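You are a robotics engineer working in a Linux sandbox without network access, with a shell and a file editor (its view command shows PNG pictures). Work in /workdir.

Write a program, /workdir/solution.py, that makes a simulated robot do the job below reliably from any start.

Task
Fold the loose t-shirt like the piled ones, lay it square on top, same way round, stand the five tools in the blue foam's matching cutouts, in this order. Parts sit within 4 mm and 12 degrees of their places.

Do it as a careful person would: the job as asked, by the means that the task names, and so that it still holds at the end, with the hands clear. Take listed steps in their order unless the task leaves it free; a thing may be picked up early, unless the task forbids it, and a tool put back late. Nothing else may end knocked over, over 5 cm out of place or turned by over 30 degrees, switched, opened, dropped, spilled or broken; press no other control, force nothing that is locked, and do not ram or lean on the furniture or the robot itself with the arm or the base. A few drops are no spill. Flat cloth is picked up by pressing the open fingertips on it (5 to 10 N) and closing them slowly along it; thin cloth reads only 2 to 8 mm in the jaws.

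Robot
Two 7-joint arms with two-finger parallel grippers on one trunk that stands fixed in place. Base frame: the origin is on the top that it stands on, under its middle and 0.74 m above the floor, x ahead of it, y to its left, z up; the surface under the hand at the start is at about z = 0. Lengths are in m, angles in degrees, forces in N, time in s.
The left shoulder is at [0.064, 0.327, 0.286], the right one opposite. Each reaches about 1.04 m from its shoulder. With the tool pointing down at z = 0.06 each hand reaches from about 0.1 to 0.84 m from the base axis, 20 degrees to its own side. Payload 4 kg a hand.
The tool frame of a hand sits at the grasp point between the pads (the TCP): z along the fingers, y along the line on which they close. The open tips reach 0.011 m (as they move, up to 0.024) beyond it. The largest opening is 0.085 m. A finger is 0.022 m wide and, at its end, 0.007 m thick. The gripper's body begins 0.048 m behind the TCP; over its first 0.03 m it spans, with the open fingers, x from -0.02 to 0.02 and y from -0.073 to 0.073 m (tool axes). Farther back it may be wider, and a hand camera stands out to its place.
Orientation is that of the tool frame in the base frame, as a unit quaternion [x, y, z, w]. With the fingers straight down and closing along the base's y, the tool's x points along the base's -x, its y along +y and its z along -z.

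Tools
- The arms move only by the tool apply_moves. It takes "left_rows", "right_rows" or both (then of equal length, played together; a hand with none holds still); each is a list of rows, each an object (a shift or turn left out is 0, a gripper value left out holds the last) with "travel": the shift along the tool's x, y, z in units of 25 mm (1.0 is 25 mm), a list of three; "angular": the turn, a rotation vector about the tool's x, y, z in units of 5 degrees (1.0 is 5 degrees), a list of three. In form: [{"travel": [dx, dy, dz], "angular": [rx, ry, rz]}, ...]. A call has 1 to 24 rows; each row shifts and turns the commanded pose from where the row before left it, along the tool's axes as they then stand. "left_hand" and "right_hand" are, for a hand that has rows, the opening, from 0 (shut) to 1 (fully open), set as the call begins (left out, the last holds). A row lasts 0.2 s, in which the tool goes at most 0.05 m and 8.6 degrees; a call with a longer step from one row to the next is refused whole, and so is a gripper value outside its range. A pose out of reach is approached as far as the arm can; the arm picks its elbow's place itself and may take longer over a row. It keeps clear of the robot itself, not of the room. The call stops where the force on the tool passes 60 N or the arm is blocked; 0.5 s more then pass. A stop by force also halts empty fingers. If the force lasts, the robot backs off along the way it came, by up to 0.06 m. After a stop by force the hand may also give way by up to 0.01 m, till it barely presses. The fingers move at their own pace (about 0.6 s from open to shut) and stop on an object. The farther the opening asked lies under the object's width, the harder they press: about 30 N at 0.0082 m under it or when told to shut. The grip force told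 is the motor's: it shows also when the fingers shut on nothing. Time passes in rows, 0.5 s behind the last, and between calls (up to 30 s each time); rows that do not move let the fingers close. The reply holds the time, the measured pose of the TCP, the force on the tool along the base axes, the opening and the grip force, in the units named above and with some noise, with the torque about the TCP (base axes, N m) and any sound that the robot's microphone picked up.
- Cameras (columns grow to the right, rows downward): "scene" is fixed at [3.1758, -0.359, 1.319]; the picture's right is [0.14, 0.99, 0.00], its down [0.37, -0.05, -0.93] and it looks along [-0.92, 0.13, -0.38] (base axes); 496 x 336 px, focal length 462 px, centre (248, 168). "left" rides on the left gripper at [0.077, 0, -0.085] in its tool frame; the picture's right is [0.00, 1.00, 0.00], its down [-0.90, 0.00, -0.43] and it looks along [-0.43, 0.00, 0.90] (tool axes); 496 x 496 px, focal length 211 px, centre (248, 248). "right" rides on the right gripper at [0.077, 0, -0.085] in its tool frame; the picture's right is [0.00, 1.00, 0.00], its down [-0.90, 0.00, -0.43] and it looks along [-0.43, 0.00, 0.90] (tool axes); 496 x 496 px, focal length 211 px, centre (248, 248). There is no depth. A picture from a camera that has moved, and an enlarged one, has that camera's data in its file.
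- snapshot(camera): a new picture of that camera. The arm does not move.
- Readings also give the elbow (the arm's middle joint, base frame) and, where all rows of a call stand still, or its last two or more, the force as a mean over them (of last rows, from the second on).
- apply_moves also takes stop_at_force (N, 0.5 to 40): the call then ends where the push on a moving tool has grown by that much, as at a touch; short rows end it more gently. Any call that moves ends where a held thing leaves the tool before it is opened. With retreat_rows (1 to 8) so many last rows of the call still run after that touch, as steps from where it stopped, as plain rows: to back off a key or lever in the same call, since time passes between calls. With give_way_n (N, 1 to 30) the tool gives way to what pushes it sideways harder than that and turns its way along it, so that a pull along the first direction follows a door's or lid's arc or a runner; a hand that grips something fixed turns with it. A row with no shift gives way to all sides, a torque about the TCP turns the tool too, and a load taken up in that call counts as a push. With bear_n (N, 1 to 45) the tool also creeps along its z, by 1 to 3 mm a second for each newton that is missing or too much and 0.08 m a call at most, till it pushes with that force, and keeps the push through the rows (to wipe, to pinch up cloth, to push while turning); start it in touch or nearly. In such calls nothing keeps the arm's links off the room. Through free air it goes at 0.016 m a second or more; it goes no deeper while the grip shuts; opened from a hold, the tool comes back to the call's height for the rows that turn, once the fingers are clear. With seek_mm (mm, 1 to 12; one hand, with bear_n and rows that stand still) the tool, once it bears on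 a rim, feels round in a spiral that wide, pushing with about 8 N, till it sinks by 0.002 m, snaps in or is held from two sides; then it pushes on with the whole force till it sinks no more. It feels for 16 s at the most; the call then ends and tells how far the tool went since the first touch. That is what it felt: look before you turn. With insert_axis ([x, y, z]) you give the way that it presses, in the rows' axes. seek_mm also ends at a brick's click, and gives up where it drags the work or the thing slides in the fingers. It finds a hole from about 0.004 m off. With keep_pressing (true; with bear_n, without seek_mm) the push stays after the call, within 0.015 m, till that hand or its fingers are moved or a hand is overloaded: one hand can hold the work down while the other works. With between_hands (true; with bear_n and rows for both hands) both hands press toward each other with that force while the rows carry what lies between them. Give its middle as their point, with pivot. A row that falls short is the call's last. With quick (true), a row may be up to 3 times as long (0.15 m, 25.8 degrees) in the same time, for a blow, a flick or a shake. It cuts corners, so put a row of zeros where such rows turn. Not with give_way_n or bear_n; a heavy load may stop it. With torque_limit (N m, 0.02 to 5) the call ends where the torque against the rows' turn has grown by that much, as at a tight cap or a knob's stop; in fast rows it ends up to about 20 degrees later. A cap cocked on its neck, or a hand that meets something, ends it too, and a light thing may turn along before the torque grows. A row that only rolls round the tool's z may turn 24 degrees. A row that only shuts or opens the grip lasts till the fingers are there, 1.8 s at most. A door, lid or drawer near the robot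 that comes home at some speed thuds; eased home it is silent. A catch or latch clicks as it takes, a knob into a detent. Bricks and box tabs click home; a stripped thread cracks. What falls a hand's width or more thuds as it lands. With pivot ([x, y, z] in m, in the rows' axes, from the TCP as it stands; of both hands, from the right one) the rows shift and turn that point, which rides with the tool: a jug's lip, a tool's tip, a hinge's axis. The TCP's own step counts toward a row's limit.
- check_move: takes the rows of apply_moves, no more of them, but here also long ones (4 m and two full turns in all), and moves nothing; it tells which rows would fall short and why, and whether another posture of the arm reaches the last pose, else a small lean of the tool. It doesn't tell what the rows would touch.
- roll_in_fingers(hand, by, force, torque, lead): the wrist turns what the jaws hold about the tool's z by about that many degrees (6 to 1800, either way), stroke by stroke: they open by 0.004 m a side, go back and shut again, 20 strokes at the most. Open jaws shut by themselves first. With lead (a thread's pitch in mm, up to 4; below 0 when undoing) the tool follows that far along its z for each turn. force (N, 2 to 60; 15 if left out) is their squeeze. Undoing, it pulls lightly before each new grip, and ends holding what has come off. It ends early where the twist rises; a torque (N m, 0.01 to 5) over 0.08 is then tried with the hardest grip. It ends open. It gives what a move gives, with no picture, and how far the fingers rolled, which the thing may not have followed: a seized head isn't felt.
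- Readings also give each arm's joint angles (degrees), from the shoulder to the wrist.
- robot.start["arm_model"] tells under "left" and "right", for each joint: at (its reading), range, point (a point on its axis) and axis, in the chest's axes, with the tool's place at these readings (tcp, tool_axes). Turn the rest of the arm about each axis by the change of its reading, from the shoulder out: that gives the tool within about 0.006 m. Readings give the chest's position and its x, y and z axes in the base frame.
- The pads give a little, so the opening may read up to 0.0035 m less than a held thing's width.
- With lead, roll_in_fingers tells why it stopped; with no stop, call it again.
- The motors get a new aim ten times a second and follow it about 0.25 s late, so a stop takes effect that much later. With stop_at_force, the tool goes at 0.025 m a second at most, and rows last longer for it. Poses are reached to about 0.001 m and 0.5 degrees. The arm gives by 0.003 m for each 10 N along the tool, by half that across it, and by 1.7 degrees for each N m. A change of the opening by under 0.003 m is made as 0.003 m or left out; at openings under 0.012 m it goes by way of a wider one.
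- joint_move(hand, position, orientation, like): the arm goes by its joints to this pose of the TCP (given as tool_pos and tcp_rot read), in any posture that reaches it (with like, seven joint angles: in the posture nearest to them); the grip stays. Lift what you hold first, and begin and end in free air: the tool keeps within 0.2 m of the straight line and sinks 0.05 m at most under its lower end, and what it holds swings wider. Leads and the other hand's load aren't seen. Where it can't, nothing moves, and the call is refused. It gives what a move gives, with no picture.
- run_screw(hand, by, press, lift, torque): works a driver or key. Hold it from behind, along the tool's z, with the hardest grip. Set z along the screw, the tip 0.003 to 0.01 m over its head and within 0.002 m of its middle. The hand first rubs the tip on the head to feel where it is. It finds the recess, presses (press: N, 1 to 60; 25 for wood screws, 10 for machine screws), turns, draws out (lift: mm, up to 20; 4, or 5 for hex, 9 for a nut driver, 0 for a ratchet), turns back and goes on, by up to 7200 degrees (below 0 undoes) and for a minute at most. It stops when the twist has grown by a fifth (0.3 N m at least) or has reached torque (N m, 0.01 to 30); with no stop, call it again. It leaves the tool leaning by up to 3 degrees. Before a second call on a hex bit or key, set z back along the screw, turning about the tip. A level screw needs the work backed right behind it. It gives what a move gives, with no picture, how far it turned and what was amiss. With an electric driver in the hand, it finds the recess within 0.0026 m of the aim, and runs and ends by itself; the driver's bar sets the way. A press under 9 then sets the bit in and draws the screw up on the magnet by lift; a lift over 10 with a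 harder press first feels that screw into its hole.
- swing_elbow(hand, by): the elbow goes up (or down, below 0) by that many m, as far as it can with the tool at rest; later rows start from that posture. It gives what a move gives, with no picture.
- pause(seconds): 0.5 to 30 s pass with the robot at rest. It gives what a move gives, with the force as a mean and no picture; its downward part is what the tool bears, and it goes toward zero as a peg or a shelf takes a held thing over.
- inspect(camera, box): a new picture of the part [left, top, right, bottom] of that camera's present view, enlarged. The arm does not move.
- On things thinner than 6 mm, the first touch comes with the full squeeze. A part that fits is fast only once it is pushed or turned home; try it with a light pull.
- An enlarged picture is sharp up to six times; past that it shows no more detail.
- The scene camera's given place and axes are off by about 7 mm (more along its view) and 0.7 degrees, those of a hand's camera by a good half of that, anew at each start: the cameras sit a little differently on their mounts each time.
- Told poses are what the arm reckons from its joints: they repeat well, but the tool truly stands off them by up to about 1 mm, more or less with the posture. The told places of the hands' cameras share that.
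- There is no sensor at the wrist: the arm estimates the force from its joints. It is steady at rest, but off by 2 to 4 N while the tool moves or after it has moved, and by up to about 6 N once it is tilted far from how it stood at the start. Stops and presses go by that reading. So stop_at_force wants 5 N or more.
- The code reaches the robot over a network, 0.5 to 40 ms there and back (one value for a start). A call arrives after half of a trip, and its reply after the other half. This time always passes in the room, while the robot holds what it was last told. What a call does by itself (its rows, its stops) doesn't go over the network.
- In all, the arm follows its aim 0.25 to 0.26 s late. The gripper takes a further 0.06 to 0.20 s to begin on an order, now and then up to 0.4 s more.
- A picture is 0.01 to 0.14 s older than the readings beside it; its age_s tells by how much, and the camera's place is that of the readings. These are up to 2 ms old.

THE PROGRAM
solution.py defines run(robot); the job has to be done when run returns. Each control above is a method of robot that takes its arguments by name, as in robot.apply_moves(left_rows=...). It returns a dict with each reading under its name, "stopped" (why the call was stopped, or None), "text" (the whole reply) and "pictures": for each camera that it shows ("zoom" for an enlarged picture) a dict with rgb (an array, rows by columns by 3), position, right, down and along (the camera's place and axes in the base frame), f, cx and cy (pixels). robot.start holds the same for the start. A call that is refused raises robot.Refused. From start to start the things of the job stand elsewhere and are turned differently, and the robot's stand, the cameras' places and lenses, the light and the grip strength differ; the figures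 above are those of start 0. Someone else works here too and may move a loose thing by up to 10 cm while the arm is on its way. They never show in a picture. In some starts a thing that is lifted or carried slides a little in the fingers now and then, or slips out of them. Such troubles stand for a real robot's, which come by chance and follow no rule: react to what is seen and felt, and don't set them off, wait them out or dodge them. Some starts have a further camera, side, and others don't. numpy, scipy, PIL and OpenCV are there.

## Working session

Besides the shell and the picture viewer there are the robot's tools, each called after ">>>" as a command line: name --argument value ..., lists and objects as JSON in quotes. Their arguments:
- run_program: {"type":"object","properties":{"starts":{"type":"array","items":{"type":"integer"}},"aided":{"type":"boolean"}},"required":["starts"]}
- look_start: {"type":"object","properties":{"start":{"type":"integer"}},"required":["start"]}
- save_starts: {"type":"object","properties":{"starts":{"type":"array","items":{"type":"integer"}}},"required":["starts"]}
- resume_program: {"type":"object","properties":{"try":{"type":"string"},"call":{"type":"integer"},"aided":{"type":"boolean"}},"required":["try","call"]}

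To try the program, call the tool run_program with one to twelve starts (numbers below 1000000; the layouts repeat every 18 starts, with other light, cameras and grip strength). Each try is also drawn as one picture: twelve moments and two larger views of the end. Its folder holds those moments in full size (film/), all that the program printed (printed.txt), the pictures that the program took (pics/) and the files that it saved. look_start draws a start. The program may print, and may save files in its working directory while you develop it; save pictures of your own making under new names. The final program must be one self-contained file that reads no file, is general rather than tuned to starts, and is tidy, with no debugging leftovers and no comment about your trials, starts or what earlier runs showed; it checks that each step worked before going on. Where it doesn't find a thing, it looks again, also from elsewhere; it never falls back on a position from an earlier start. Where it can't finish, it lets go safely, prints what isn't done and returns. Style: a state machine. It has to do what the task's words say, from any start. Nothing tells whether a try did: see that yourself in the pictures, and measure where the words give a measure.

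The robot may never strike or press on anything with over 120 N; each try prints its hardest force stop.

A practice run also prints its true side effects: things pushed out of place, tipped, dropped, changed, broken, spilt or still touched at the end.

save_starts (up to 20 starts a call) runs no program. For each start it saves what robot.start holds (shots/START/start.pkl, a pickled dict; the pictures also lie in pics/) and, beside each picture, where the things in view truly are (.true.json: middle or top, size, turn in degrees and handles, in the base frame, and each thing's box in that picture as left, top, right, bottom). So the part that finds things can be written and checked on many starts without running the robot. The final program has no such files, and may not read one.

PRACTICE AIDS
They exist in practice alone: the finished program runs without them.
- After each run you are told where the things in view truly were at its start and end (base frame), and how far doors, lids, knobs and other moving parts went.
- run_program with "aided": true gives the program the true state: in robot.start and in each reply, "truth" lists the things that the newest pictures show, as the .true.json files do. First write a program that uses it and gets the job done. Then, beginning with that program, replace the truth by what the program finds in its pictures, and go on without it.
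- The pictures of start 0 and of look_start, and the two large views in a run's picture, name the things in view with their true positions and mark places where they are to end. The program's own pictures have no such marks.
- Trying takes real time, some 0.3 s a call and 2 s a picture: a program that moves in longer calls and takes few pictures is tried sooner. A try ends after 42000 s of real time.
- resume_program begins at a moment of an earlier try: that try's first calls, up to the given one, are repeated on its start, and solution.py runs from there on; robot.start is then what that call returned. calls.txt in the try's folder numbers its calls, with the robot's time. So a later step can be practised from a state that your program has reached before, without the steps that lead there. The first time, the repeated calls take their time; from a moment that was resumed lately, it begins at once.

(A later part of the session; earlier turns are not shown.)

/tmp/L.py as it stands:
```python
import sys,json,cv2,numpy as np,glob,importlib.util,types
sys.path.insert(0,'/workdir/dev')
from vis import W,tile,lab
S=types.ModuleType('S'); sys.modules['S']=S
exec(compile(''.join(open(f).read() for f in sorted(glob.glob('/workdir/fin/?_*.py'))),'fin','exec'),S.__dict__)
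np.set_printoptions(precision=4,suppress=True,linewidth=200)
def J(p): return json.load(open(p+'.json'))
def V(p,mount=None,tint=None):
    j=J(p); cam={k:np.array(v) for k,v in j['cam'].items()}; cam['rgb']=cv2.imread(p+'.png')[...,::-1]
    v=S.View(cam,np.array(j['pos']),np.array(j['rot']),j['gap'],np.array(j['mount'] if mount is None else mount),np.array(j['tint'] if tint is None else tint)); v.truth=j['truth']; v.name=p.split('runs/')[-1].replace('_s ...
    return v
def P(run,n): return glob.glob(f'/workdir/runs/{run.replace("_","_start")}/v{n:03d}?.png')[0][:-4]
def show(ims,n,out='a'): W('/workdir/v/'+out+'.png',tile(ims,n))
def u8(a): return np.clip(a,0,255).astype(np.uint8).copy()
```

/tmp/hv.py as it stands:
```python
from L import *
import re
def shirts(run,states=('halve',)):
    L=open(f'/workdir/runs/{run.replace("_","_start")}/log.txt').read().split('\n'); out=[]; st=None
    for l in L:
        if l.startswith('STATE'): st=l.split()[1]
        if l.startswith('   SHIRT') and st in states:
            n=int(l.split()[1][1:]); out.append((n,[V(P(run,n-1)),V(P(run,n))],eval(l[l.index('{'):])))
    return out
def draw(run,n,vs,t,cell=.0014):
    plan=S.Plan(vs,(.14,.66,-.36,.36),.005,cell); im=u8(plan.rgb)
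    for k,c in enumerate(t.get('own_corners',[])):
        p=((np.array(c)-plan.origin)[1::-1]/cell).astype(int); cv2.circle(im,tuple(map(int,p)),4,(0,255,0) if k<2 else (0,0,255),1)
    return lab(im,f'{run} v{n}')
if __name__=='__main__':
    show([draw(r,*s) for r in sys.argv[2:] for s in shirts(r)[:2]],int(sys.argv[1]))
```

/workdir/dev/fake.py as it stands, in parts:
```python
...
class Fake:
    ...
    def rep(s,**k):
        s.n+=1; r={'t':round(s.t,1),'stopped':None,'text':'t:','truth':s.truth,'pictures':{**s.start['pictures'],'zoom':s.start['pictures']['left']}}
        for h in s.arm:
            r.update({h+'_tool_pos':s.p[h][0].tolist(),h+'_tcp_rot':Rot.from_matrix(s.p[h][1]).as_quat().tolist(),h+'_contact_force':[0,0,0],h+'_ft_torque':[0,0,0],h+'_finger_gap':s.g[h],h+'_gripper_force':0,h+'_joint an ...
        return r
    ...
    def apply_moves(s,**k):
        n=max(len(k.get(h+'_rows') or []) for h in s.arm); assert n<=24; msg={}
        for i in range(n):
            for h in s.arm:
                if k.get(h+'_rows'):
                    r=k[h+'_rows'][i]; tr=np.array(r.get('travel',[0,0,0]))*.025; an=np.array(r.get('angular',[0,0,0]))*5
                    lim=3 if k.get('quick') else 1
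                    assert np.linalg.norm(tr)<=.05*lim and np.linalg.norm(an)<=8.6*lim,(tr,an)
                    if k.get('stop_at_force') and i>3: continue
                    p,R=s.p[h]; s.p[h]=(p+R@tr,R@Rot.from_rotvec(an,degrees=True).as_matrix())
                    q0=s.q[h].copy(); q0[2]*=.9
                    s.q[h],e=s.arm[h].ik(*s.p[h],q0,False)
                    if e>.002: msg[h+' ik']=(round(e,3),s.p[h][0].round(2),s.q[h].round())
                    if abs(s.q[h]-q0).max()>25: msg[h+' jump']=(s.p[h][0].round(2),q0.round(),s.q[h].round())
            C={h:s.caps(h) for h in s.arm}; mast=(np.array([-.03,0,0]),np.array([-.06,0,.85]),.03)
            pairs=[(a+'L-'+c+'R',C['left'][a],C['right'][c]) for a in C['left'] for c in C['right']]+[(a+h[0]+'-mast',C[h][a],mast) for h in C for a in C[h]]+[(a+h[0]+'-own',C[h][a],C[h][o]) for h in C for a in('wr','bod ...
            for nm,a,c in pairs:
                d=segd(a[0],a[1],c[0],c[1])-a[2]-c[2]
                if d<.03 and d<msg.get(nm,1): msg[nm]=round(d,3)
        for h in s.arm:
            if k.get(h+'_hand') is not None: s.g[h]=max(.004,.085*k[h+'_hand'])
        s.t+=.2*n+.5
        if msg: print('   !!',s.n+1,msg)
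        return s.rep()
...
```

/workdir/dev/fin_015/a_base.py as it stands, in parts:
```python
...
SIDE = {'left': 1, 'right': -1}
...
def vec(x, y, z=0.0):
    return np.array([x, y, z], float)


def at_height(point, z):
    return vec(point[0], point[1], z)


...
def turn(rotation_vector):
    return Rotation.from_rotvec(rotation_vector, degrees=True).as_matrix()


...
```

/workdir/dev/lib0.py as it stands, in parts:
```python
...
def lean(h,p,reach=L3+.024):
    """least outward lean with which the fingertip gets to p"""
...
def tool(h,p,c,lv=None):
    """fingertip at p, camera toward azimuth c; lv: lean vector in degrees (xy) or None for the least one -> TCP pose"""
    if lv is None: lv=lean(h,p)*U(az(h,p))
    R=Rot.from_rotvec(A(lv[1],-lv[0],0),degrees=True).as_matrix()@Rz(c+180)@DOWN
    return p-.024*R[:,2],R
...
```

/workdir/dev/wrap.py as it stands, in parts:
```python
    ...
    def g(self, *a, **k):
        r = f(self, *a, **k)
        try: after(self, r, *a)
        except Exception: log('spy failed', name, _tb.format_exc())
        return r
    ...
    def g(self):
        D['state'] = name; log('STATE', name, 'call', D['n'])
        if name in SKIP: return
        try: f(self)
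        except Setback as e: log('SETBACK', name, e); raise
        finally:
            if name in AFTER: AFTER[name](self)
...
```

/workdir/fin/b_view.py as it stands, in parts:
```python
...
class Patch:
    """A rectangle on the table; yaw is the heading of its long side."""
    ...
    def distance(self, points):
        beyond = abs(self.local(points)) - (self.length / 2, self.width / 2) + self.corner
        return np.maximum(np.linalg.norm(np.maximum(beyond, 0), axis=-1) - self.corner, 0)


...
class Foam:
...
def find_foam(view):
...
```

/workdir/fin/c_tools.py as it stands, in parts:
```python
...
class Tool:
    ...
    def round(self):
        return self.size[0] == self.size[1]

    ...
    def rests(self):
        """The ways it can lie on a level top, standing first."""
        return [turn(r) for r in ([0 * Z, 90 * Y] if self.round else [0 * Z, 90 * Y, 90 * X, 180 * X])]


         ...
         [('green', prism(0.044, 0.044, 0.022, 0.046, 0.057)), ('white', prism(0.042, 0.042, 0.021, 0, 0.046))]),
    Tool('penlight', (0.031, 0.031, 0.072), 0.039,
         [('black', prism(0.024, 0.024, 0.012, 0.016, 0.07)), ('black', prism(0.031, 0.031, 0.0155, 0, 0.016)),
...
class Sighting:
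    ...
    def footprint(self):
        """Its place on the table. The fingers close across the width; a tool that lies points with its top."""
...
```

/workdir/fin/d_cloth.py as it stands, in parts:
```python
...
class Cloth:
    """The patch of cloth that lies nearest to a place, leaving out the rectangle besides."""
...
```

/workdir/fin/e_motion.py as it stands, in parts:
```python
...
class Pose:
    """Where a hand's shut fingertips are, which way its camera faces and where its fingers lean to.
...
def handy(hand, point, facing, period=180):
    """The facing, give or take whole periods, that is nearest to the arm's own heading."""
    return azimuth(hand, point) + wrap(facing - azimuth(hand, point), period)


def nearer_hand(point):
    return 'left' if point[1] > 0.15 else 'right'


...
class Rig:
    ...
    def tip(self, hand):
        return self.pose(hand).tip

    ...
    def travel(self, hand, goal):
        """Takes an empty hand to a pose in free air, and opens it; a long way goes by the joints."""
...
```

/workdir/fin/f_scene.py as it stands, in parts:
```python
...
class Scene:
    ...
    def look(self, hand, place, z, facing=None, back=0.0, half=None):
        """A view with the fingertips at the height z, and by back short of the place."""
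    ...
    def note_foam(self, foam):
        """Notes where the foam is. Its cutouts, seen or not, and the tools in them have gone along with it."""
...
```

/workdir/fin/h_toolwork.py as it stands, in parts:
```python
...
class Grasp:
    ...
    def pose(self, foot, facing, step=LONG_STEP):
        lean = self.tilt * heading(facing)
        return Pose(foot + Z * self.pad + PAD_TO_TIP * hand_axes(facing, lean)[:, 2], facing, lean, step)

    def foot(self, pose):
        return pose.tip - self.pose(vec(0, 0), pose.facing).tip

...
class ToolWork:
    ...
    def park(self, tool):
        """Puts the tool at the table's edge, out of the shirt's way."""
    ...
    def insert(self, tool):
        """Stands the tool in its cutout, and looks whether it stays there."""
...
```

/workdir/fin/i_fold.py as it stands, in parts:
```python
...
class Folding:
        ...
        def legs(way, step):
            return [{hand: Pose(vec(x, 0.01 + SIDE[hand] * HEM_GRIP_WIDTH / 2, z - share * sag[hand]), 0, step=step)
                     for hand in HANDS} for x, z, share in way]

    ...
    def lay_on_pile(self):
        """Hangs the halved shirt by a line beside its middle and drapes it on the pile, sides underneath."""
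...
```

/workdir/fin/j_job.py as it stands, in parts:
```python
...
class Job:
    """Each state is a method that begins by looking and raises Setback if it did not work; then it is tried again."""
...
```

```bash
cd /tmp; cat > /tmp/dry1.py <<'E'
from hv import *
import fake,time
from dataclasses import replace
f=fake.Fake(7); job=S.Job(f); rig,scene=job.rig,job.scene
rig.view=lambda *a,**k: None
S.Cloth.has_moved=lambda *a: False
rig.squeeze=lambda h: 20
n,vs,t=shirts('015_7',('lay_on_pile',))[0]
def las(place):
    goals={h:S.Pose(S.at_height(place+.17*S.SIDE[h]*S.Y,.3),0) for h in S.HANDS}
    for h in S.HANDS: rig.travel(h,goals[h])
    scene.shirt=S.Cloth(vs,place,.005); return scene.shirt
scene.look_at_shirt=las
mv=rig.move
def move(*legs,**k):
    r=mv(*legs,**k); print(f.n,*[f"{h[0]} {rig.tip(h).round(3)} lean{rig.pose(h).lean[:2].round()} f{rig.pose(h).facing:.0f} q{f.q[h].round()}" for h in legs[-1]]); return r
rig.move=move
for c,yaw in (((.425,.475),-87),((.443,.493),-93),((.407,.493),-81)):
    print('---',c,yaw); scene.pile=S.Patch(S.vec(*c),yaw,.372,.286); job.folding.lay_on_pile()
E
python3 dry1.py | head -32; python3 dry1.py | tail -n +20 | grep '!!\|---'
```

```text
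--- (0.425, 0.475) -87
2 l [0.4   0.155 0.3  ] lean[0. 0.] f0 q[ 27.  10.   0.  92.  -0.  78. -27.]
4 r [ 0.4   -0.185  0.3  ] lean[0. 0.] f-0 q[ 23.   9.   0.  94.   0.  77. -23.]
6 r [ 0.548 -0.157  0.166] lean[-27.   1.] f175 q[ 15.  57.   0.  43.  -8. 106. 160.]
   !! 7 {'foreL-upR': np.float64(0.015), 'wrL-upR': np.float64(0.014)}
7 l [ 0.322 -0.158  0.16 ] lean[0. 0.] f0 q[ 59.  39.  -5.  74.   3.  68. -64.]
   !! 8 {'foreL-upR': np.float64(0.013), 'wrL-upR': np.float64(0.013)}
8 l [ 0.322 -0.158  0.003] lean[0. 0.] f0 q[ 60.  51.  -3.  83.   3.  47. -64.] r [ 0.548 -0.157  0.009] lean[-30.  -0.] f175 q[ 15.  69.   0.  46.  -7.  94. 162.]
   !! 9 {'foreL-upR': np.float64(0.027), 'wrL-upR': np.float64(0.027)}
   !! 10 {'foreL-upR': np.float64(0.027), 'wrL-upR': np.float64(0.027)}
   !! 11 {'foreL-upR': np.float64(0.015), 'wrL-upR': np.float64(0.015)}
11 l [0.294 0.289 0.59 ] lean[25. -4.] f-87 q[ 17. -20.   3.  68.   3. 106.  74.] r [0.306 0.051 0.595] lean[-1. 31.] f88 q[ 35.   9.  -7.  46. -23. 102.  37.]
12 l [0.291 0.548 0.59 ] lean[16. 15.] f-87 q[ 15. -12.  36.  60.  16. 108. 117.] r [0.303 0.31  0.595] lean[ 5. 47.] f88 q[ 59.  26.  -5.  33. -13.  76.  23.]
13 l [0.584 0.563 0.32 ] lean[-0.  0.] f-87 q[-13.  39.  29.  46. -18.  98. 120.] r [0.596 0.326 0.326] lean[10. 44.] f88 q[ 40.  53.  -6.  34. -24.  58.  52.]
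14 l [0.306 0.549 0.054] lean[-0. -0.] f-87 q[-31.  26.  14. 127. -13.  29. 142.] r [0.318 0.311 0.06 ] lean[-2. 30.] f88 q[ 56.  49.  -8.  84. -26.  23.  50.]
16 l [0.306 0.549 0.174] lean[-0. -0.] f-87 q[-29.  11.  15. 117.  -4.  53. 133.] r [0.318 0.311 0.18 ] lean[2. 4.] f88 q[ 72.  57.  14.  34. -12.  85.  24.]
17 r [ 0.38 -0.42  0.28] lean[-0. -0.] f-0 q[ 14.   4.  32. 104.  -2.  73.  19.]
--- (0.443, 0.493) -93
18 l [0.4   0.155 0.3  ] lean[-0. -0.] f-0 q[ 19.  11. -10.  92.   2.  78. -29.]
20 r [ 0.4   -0.185  0.3  ] lean[0. 0.] f-0 q[ 23.   9.   0.  94.   0.  77. -23.]
22 r [ 0.548 -0.157  0.166] lean[-27.   1.] f175 q[ 15.  57.   0.  43.  -8. 106. 160.]
   !! 23 {'foreL-upR': np.float64(0.015), 'wrL-upR': np.float64(0.014)}
23 l [ 0.322 -0.158  0.16 ] lean[-0. -0.] f0 q[ 56.  39. -10.  74.   7.  68. -67.]
   !! 24 {'foreL-upR': np.float64(0.013), 'wrL-upR': np.float64(0.013)}
24 l [ 0.322 -0.158  0.003] lean[0. 0.] f0 q[ 58.  51.  -7.  83.   7.  47. -67.] r [ 0.548 -0.157  0.009] lean[-30.  -0.] f175 q[ 15.  69.   0.  46.  -7.  94. 162.]
   !! 25 {'foreL-upR': np.float64(0.027), 'wrL-upR': np.float64(0.027)}
   !! 26 {'foreL-upR': np.float64(0.027), 'wrL-upR': np.float64(0.027)}
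   !! 27 {'foreL-upR': np.float64(0.015), 'wrL-upR': np.float64(0.015)}
27 l [0.306 0.289 0.59 ] lean[25. -4.] f-93 q[ 14. -18.   2.  67.   2. 106.  82.] r [0.294 0.051 0.595] lean[ 2. 30.] f82 q[ 36.   8. -10.  47. -18. 101.  29.]
28 l [0.317 0.58  0.59 ] lean[16. 15.] f-93 q[  2.  -4.  40.  55.   5. 106. 134.] r [0.305 0.342 0.595] lean[ 8. 49.] f82 q[62. 28. -7. 33. -8. 71. 15.]
29 l [0.61  0.564 0.32 ] lean[ 0. -0.] f-93 q[-17.  44.  21.  36. -15. 102. 122.] r [0.598 0.327 0.326] lean[11. 42.] f82 q[ 40.  53.  -7.  33. -19.  58.  44.]
30 l [0.332 0.579 0.054] lean[ 0. -0.] f-93 q[-35.  29.  11. 120. -10.  32. 145.] r [0.32  0.341 0.06 ] lean[ 2. 30.] f82 q[ 60.  51.  -6.  80. -19.  23.  35.]
   !! 23 {'foreL-upR': np.float64(0.015), 'wrL-upR': np.float64(0.014)}
   !! 24 {'foreL-upR': np.float64(0.013), 'wrL-upR': np.float64(0.013)}
   !! 25 {'foreL-upR': np.float64(0.027), 'wrL-upR': np.float64(0.027)}
   !! 26 {'foreL-upR': np.float64(0.027), 'wrL-upR': np.float64(0.027)}
   !! 27 {'foreL-upR': np.float64(0.015), 'wrL-upR': np.float64(0.015)}
--- (0.407, 0.493) -81
   !! 39 {'foreL-upR': np.float64(0.015), 'wrL-upR': np.float64(0.014)}
   !! 40 {'foreL-upR': np.float64(0.013), 'wrL-upR': np.float64(0.013)}
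   !! 41 {'foreL-upR': np.float64(0.027), 'wrL-upR': np.float64(0.027)}
   !! 42 {'foreL-upR': np.float64(0.027), 'wrL-upR': np.float64(0.027)}
   !! 43 {'foreL-upR': np.float64(0.015), 'wrL-upR': np.float64(0.015)}
```

```bash
cd /tmp; cat > /tmp/dry2.py <<'E'
from hv import *
import fake,time
from dataclasses import replace
f=fake.Fake(7); job=S.Job(f); rig,scene,tw=job.rig,job.scene,job.tools
rig.view=lambda *a,**k: None
foam=S.find_foam(V(P('015_3',305))); scene.note_foam(foam); scene.look_at_foam=lambda h:(scene.look(h,foam.outline.centre,.2,back=.05),foam)[1]
scene.pile=S.Patch(S.vec(.18,.75),17,.372,.286)
S.Foam.has_moved=lambda *a: False
T={t.name:t for t in S.TOOLS}
def put(name,x,y,yaw,rest=0,floor=0):
    R=T[name].rests[rest]; scene.sightings[name]=S.Sighting(T[name],S.vec(x,y,floor+abs(R[2])@T[name].size/2),S.turn(S.Z*yaw)@R)
def lc(rough):
    hand, place = S.nearer_hand(rough.centre), rough.centre
    facing = None if rough.footprint.corner else S.handy(hand, place, rough.footprint.yaw)
    scene.look(hand, place, max(0.14, rough.foot[2] + 0.11), facing, back=0.02, half=0.08)
    rough.centre[2]=rough.height/2+(0 if foam.outline.distance(rough.centre)>0 else .008 if rough.stands else .022); return rough
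scene.look_closely=lc
ap=f.apply_moves
def apply(**k):
    k.pop('stop_at_force',None); r=ap(**k)
    for h in S.HANDS:
        if k.get(h+'_hand')==0: f.g[h]=W_[0]; r[h+'_finger_gap']=W_[0]
    return r
W_=[0]; f.apply_moves=apply
pk=tw.pick
def pick(g,fc): W_[0]=g.width; print('  pick',g.sighting.tool.name,g.hand,'tilt',g.tilt,'facing',round(fc),g.sighting.centre); pk(g,fc)
tw.pick=pick
rl=tw.release
def release(): g=tw.grasp; print('  release',g.foot(rig.pose(g.hand)),round(rig.pose(g.hand).facing),f.q[g.hand].round()); rl()
tw.release=release
t=time.time()
put('level',.23,-.293,53); tw.park(T['level']); print(time.time()-t)
put('padlock',.555,.94,51); tw.insert(T['padlock'])
put('tape',.278,-.06,90,0,.008); put('jar',.276,-.16,0,0,.008); put('penlight',.288,-.115,180,1,.022); tw.insert(T['penlight'])
put('padlock',.358,-.182,-89,1,.022); tw.insert(T['padlock'])
put('level',.5,.6,-60,2); tw.insert(T['level'])
put('jar',.4,.9,-130,1); tw.insert(T['jar'])
print(time.time()-t)
E
python3 dry2.py
```

```text
  pick level right tilt -20 facing 53 [ 0.23  -0.293  0.017]
  release [ 0.53  -0.36  -0.006] -4 [-2. 54.  4. 76. -3. 70.  3.]
0.2079029083251953
  pick padlock left tilt 20 facing 51 [0.555 0.94  0.038]
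  release [ 0.356  -0.1644  0.002 ] -90 [ 42.  46. -16.  98.  -1.  22.  39.]
  pick tape right tilt 0 facing 90 [ 0.278 -0.06   0.025]
  release [ 0.335   0.1463 -0.006 ] 60 [60. 50.  1. 84. -1. 47.  1.]
  pick jar right tilt 0 facing 78 [ 0.276  -0.16    0.0365]
  release [ 0.5083 -0.2908 -0.006 ] 5 [  8.  39.   5. 105.  -5.  36.   5.]
  pick penlight right tilt 0 facing 0 [ 0.288  -0.115   0.0375]
  release [ 0.4348  0.0448 -0.006 ] -65 [  51.   49.   11.   89.  -11.   44. -101.]
  pick penlight right tilt 0 facing 115 [0.4348 0.0448 0.0155]
  release [ 0.4348  0.0448 -0.006 ] -65 [ 59.  50.  24.  89. -25.  46. -90.]
  pick penlight right tilt 0 facing 115 [0.4348 0.0448 0.0155]
  release [ 0.4348  0.0448 -0.006 ] -65 [ 59.  50.  24.  89. -25.  46. -90.]
  pick penlight right tilt 0 facing 115 [0.4348 0.0448 0.0155]
  release [ 0.4348  0.0448 -0.006 ] -65 [ 59.  50.  24.  89. -25.  46. -90.]
  pick penlight right tilt 0 facing 115 [0.4348 0.0448 0.0155]
  release [ 0.4348  0.0448 -0.006 ] -65 [ 59.  50.  24.  89. -25.  46. -90.]
  pick penlight right tilt 0 facing 115 [0.4348 0.0448 0.0155]
  release [ 0.4348  0.0448 -0.006 ] -65 [ 59.  50.  24.  89. -25.  46. -90.]Traceback (most recent call last):
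  File "/tmp/dry2.py", line 34, in <module>
    put('tape',.278,-.06,90,0,.008); put('jar',.276,-.16,0,0,.008); put('penlight',.288,-.115,180,1,.022); tw.insert(T['penlight'])
                                                                                                           ~~~~~~~~~^^^^^^^^^^^^^^^
  File "fin", line 1349, in insert
  File "fin", line 1283, in upright
S.Setback: the penlight does not come to stand
```

```bash
cd /workdir; ls; wc -l fin/*; cat fin/a_base.py fin/b_view.py
```

```text
dev
fin
pics
runs
shots
solution.py
start0
v
   89 fin/a_base.py
  222 fin/b_view.py
  169 fin/c_tools.py
  113 fin/d_cloth.py
  210 fin/e_motion.py
  146 fin/f_scene.py
  131 fin/g_push.py
  313 fin/h_toolwork.py
  172 fin/i_fold.py
  127 fin/j_job.py
 1692 total
"""Fold the loose t-shirt onto its pile, then stand the five tools in the foam's cutouts.

The shirt is folded in the air, in three two-handed drapes: by the hem to spread its shoulders,
by the shoulders to halve it, and by one side edge to fold the sides under while it goes down on
the pile. That needs a clear table and the pile within reach of both hands, so tools, foam and
pile are moved first, and foam and pile are put back afterwards. Everything is found with the
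hand cameras. Lengths are in m and angles in degrees; the class Job holds the state machine.
"""
from contextlib import suppress
from dataclasses import dataclass, replace

import cv2
import numpy as np
from scipy.ndimage import distance_transform_edt, map_coordinates
from scipy.optimize import least_squares, minimize
from scipy.spatial.transform import Rotation

HANDS = ('left', 'right')
SIDE = {'left': 1, 'right': -1}
X, Y, Z = np.eye(3)
TABLE = (-0.17, 0.60, -0.40, 1.00)      # regions are (x from, x to, y from, y to)


class Setback(Exception):
    """A step did not work as it should."""


# ---------------------------------------------------------------------------------- geometry

def vec(x, y, z=0.0):
    return np.array([x, y, z], float)


def at_height(point, z):
    return vec(point[0], point[1], z)


def heading(angle):
    return vec(np.cos(np.radians(angle)), np.sin(np.radians(angle)))


def angle_of(v):
    return np.degrees(np.arctan2(v[1], v[0]))


def apart(a, b):
    """Distance on the table."""
    return np.hypot(a[0] - b[0], a[1] - b[1])


def wrap(angle, period=360):
    return (angle + period / 2) % period - period / 2


def turn(rotation_vector):
    return Rotation.from_rotvec(rotation_vector, degrees=True).as_matrix()


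def turn_between(a, b):
    """The rotation vector from axes a to axes b, in a's axes."""
    return Rotation.from_matrix(a.T @ b).as_rotvec(degrees=True)


def around(point, half):
    return point[0] - half, point[0] + half, point[1] - half, point[1] + half


def inside(point, region, margin=0.0):
    x, y = point[..., 0], point[..., 1]
    return ((x > region[0] + margin) & (x < region[1] - margin)
            & (y > region[2] + margin) & (y < region[3] - margin))


def block(xs, ys, zs):
    return np.array([[x, y, z] for x in xs for y in ys for z in zs])


def prism(length, width, corner, low, high):
    """Corners of an upright prism with rounded edges; a cylinder if corner is half the width."""
    rim = np.array([heading(a)[:2] for a in np.arange(7.5, 360, 15)])
    rim = np.sign(rim) * (np.array([length, width]) / 2 - corner) + rim * corner
    return np.array([[x, y, z] for x, y in rim for z in (low, high)])


def fingertip_reach(gap):
    """How far the fingertips reach beyond the TCP at this opening."""
    return np.sqrt(0.05706 ** 2 - (gap / 2 - 0.005) ** 2) - 0.032


# ---------------------------------------------------------------------------------- pictures

# Tests on r = log(red / green) and b = log(blue / green), which are 0 on the table,
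# and on the brightness v, which is 1 there.
COLOURS = {
    'cloth': lambda r, b, v: (r - b / 2 > 0.3) & (r + b / 5 > 0) & (r > 0.08) & (b < 0.02),
    'orange': lambda r, b, v: (b < -0.13) & (r > -0.2) & (v > 0.4),
    'red': lambda r, b, v: (r > 0.3) & (b > -0.32) & (b < 0.3) & (v > 0.4),
    'purple': lambda r, b, v: (r > 0.04) & (b > 0.27) & (r + b > 0.45),
    'green': lambda r, b, v: (r < -0.3) & (b < 0.22),
    'yellow': lambda r, b, v: (b < -0.36) & (r < np.maximum(-b / 5, -b / 2 - 0.2)) & (r > -0.35) & (v > 0.3),
    'blue': lambda r, b, v: (r < -0.25) & (b > 0.35),
    'black': lambda r, b, v: (v < 0.33 + 1.2 * np.clip(b, 0, 0.18)) & (r < 0.5) & (r > -0.3),
    'white': lambda r, b, v: (b > 0.09) & (b < 0.5) & (abs(r + 0.1) < 0.18) & (v > 0.45),
    'table': lambda r, b, v: (abs(r) < 0.1) & (abs(b) < 0.1) & (v > 0.4) & (v < 1.15),
}


def colour_mask(tones, *names):
    return np.any([COLOURS[name](*np.moveaxis(tones, -1, 0)) for name in names], axis=0)


def chroma(rgb):
    return np.log((rgb[..., ::2] + 8) / (rgb[..., 1:2] + 8))


def closed(mask, size):
    disc = cv2.getStructuringElement(cv2.MORPH_ELLIPSE, (int(size) | 1,) * 2)
    return cv2.morphologyEx(mask.astype(np.uint8), cv2.MORPH_CLOSE, disc) > 0


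def opened(mask, size):
    return ~closed(~mask, size)


def outlines(mask):
    """Outer contours of a mask's patches, the largest first."""
    found = cv2.findContours(mask.astype(np.uint8), cv2.RETR_EXTERNAL, cv2.CHAIN_APPROX_NONE)[0]
    return sorted(found, key=cv2.contourArea, reverse=True)


def paint_hull(canvas, pixels, value):
    hull = cv2.convexHull(np.round(np.clip(pixels, -2e4, 2e4) * 16).astype(np.int32))
    cv2.fillConvexPoly(canvas, hull, value, cv2.LINE_8, 4)


class View:
    """A hand camera's picture, placed in the base frame."""

    def __init__(self, picture, tcp, axes, gap, mount, tint):
        self.rgb = np.asarray(picture['rgb'], np.float32)
        self.focal = picture['f']
        self.middle = np.array([picture['cx'], picture['cy']]) - 0.5
        told = np.array([picture['right'], picture['down'], picture['along']]).T
        self.told = np.array(picture['position']), Rotation.from_matrix(told).as_matrix()
        self.remount(mount)
        self.clear = self.past_the_hand(tcp, axes, gap)
        self.retint(tint)

    def remount(self, mount):
        """Corrects the told place by a shift and a turn in the camera's own axes."""
        position, axes = self.told
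        self.position, self.axes = position + axes @ mount[:3], axes @ turn(mount[3:])

    def retint(self, tint):
        smooth = cv2.GaussianBlur(self.rgb, (0, 0), 0.5 + self.focal / 1000)
        self.tones = np.dstack([chroma(smooth) - tint[:2], smooth.max(axis=2) / tint[2]]).astype(np.float32)

    def past_the_hand(self, tcp, axes, gap):
        """The pixels that the hand itself doesn't hide."""
        half, tip = gap / 2, fingertip_reach(gap)
        pad = block((-0.013, 0.013), (half - 0.002, half + 0.012), (tip + 0.002, -0.04))
        links = np.vstack([block((0.0, 0.017), (half, half + 0.022), (tip - 0.045,)),
                           block((0.0, 0.02), (0.005, 0.075), (-0.064, -0.085))])
        palm = block((-0.03, 0.02), (-0.05, 0.05), (-0.052, -0.085))
        canvas = np.ones(self.rgb.shape[:2], np.uint8)
        for part in (pad, links, pad * (1, -1, 1), links * (1, -1, 1), palm):
            paint_hull(canvas, self.pixels(tcp + part @ axes.T), 0)
        return canvas > 0

    def pixels(self, points):
        local = (points - self.position) @ self.axes
        return self.middle + self.focal * local[..., :2] / np.maximum(local[..., 2:], 1e-3)

    def points(self, pixels, z):
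        """Where the pixels' rays come down to the height z."""
        flat = (np.asarray(pixels, float) - self.middle) / self.focal
        rays = np.concatenate([flat, np.ones_like(flat[..., :1])], axis=-1) @ self.axes.T
        return self.position + rays * (z - self.position[2]) / np.minimum(rays[..., 2:], -1e-3)


class Plan:
    """A level plane as seen from above, put together from views. Rows run along x, columns along y."""

    def __init__(self, views, region, z, cell=0.001):
        self.origin, self.cell = vec(region[0], region[2], z), cell
        x, y = np.meshgrid(np.arange(*region[:2], cell), np.arange(*region[2:], cell), indexing='ij')
        self.grid = np.dstack([x, y, np.full_like(x, z)])
        self.rgb, self.tones = np.zeros((2,) + self.grid.shape, np.float32)
        nearest = np.full(x.shape, np.inf)
        for view in views:
            pixels = view.pixels(self.grid).astype(np.float32)
            distance = np.linalg.norm(self.grid - view.position, axis=2)
            shown = cv2.remap(view.clear.astype(np.uint8), pixels, None, cv2.INTER_NEAREST) > 0
            better = shown & (distance < nearest)
            nearest[better] = distance[better]
            for mine, its in ((self.rgb, view.rgb), (self.tones, view.tones)):
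                mine[better] = cv2.remap(its, pixels, None, cv2.INTER_LINEAR, None, cv2.BORDER_REPLICATE)[better]
        self.seen = np.isfinite(nearest)

    def mask(self, *colours):
        return colour_mask(self.tones, *colours) & self.seen

    def points(self, contour):
        columns, rows = np.reshape(contour, (-1, 2)).T
        return self.origin + self.cell * np.column_stack([rows, columns, np.zeros(len(rows))])

    def filled(self, contour):
        return cv2.drawContours(np.zeros(self.seen.shape, np.uint8), [contour], -1, 1, -1) > 0


def table_tint(view):
    """The table's colour and brightness in this camera, from a view that shows mostly table."""
    plan = Plan([view], TABLE, 0.0, 0.004)
    rgb = plan.rgb[plan.seen & (plan.rgb.min(axis=2) > 50)]
    tones = np.column_stack([chroma(rgb), rgb.max(axis=1)])
    return np.median(tones[(abs(tones[:, :2] - (0.15, -0.25)) < 0.25).all(axis=1)], axis=0)


@dataclass
class Patch:
    """A rectangle on the table; yaw is the heading of its long side."""
    centre: np.ndarray
    yaw: float
    length: float
    width: float
    corner: float = 0.0

    def local(self, points):
        return ((points - self.centre) @ turn(Z * self.yaw))[..., :2]

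    def distance(self, points):
        beyond = abs(self.local(points)) - (self.length / 2, self.width / 2) + self.corner
        return np.maximum(np.linalg.norm(np.maximum(beyond, 0), axis=-1) - self.corner, 0)


def patch_of(points, trim=0.0):
    """The rectangle round an outline; trim leaves out that percentage of it on each side."""
    def spans(yaw):
        return np.percentile((points @ turn(Z * yaw))[:, :2], (trim, 100 - trim), axis=0)

    rough = cv2.minAreaRect(np.float32(points[:, :2] * 1000))[2]
    yaw = min(rough + np.arange(-8, 8.1, 0.25), key=lambda a: np.prod(np.ptp(spans(a), axis=0)))
    size = np.ptp(spans(yaw), axis=0)
    centre = turn(Z * yaw) @ vec(*spans(yaw).mean(axis=0))
    return Patch(centre, wrap(yaw + 90 * (size[1] > size[0]), 180), size.max(), size.min())


# -------------------------------------------------------------------------------------- foam

FOAM_TOP, FOAM_FLOOR = 0.022, 0.008


@dataclass
class Foam:
    outline: Patch
    cutouts: dict       # a Patch for each tool

    def has_moved(self, view):
        """Whether a later view, in which a held tool may hide some of it, shows it elsewhere."""
        plan = Plan([view], around(self.outline.centre, 0.24), FOAM_TOP)
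        rays = plan.grid - view.position
        on_table = view.position + rays * view.position[2] / -rays[..., 2:]
        way_down = [self.outline.distance(plan.grid + share * (on_table - plan.grid)) for share in (0, 0.5, 1)]
        astray = plan.mask('blue') & (np.min(way_down, axis=0) > 0.003) & inside(on_table, TABLE)
        return opened(astray, 3).sum() * plan.cell ** 2 > 0.0002


def find_foam(view):
    rough = Plan([view], TABLE, FOAM_TOP, 0.003)
    patches = outlines(closed(rough.mask('blue'), 3))
    if not patches or cv2.contourArea(patches[0]) * rough.cell ** 2 < 0.006:
        return None
    plan = Plan([view], around(patch_of(rough.points(patches[0])).centre, 0.14), FOAM_TOP, 0.0004)
    blue = plan.mask('blue')
    blueness, light = plan.rgb[..., 2] - plan.rgb[..., 0], plan.rgb[..., 1]
    sure = opened(blue & (light > 0.6 * np.median(light[blue])), 13).astype(np.float32)
    top = blue
    for value in (blueness, light):     # the walls are blue too, but darker than the top near them
        usual = cv2.blur(value * sure, (41, 41)) / (cv2.blur(sure, (41, 41)) + 1e-6)
        top = top & (value > 0.72 * usual)
    rim = outlines(opened(top, 5))[0]
    foam = Foam(patch_of(plan.points(rim), 2), {})
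    for contour in outlines(opened(plan.filled(rim) & ~top, 9)):
        hole = patch_of(plan.points(contour), 4)
        for tool in TOOLS:
            play = np.array([hole.length, hole.width]) - tool.size[:2]
            if (play > -0.001).all() and (play < 0.008).all():
                if tool.round:
                    hole.centre = at_height(plan.grid[plan.filled(contour)].mean(axis=0), 0)
                foam.cutouts[tool.name] = hole
    return foam


def fit_mount(views, foams):
    """The camera's error on its mount that makes all views agree about the cutouts, and what is left."""
    if min(len(foam.cutouts) for foam in foams) < 3:
        raise Setback('too few cutouts seen')
    pixels = {tool.name: [(view, view.pixels(at_height(foam.cutouts[tool.name].centre, FOAM_TOP)))
                          for view, foam in zip(views, foams) if tool.name in foam.cutouts] for tool in TOOLS}
    usual = np.array([0.004] * 3 + [0.4] * 3)

    def misfit(mount):
        for view in views:
            view.remount(mount)
        places = [np.array([view.points(pixel, FOAM_TOP) for view, pixel in seen]) for seen in pixels.values() if seen]
        return np.append(np.vstack([place - place.mean(axis=0) for place in places]), 0.0003 * mount / usual)

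    fit = least_squares(misfit, np.zeros(6), x_scale=usual)
    return fit.x, abs(misfit(fit.x)[:-6]).max()
```

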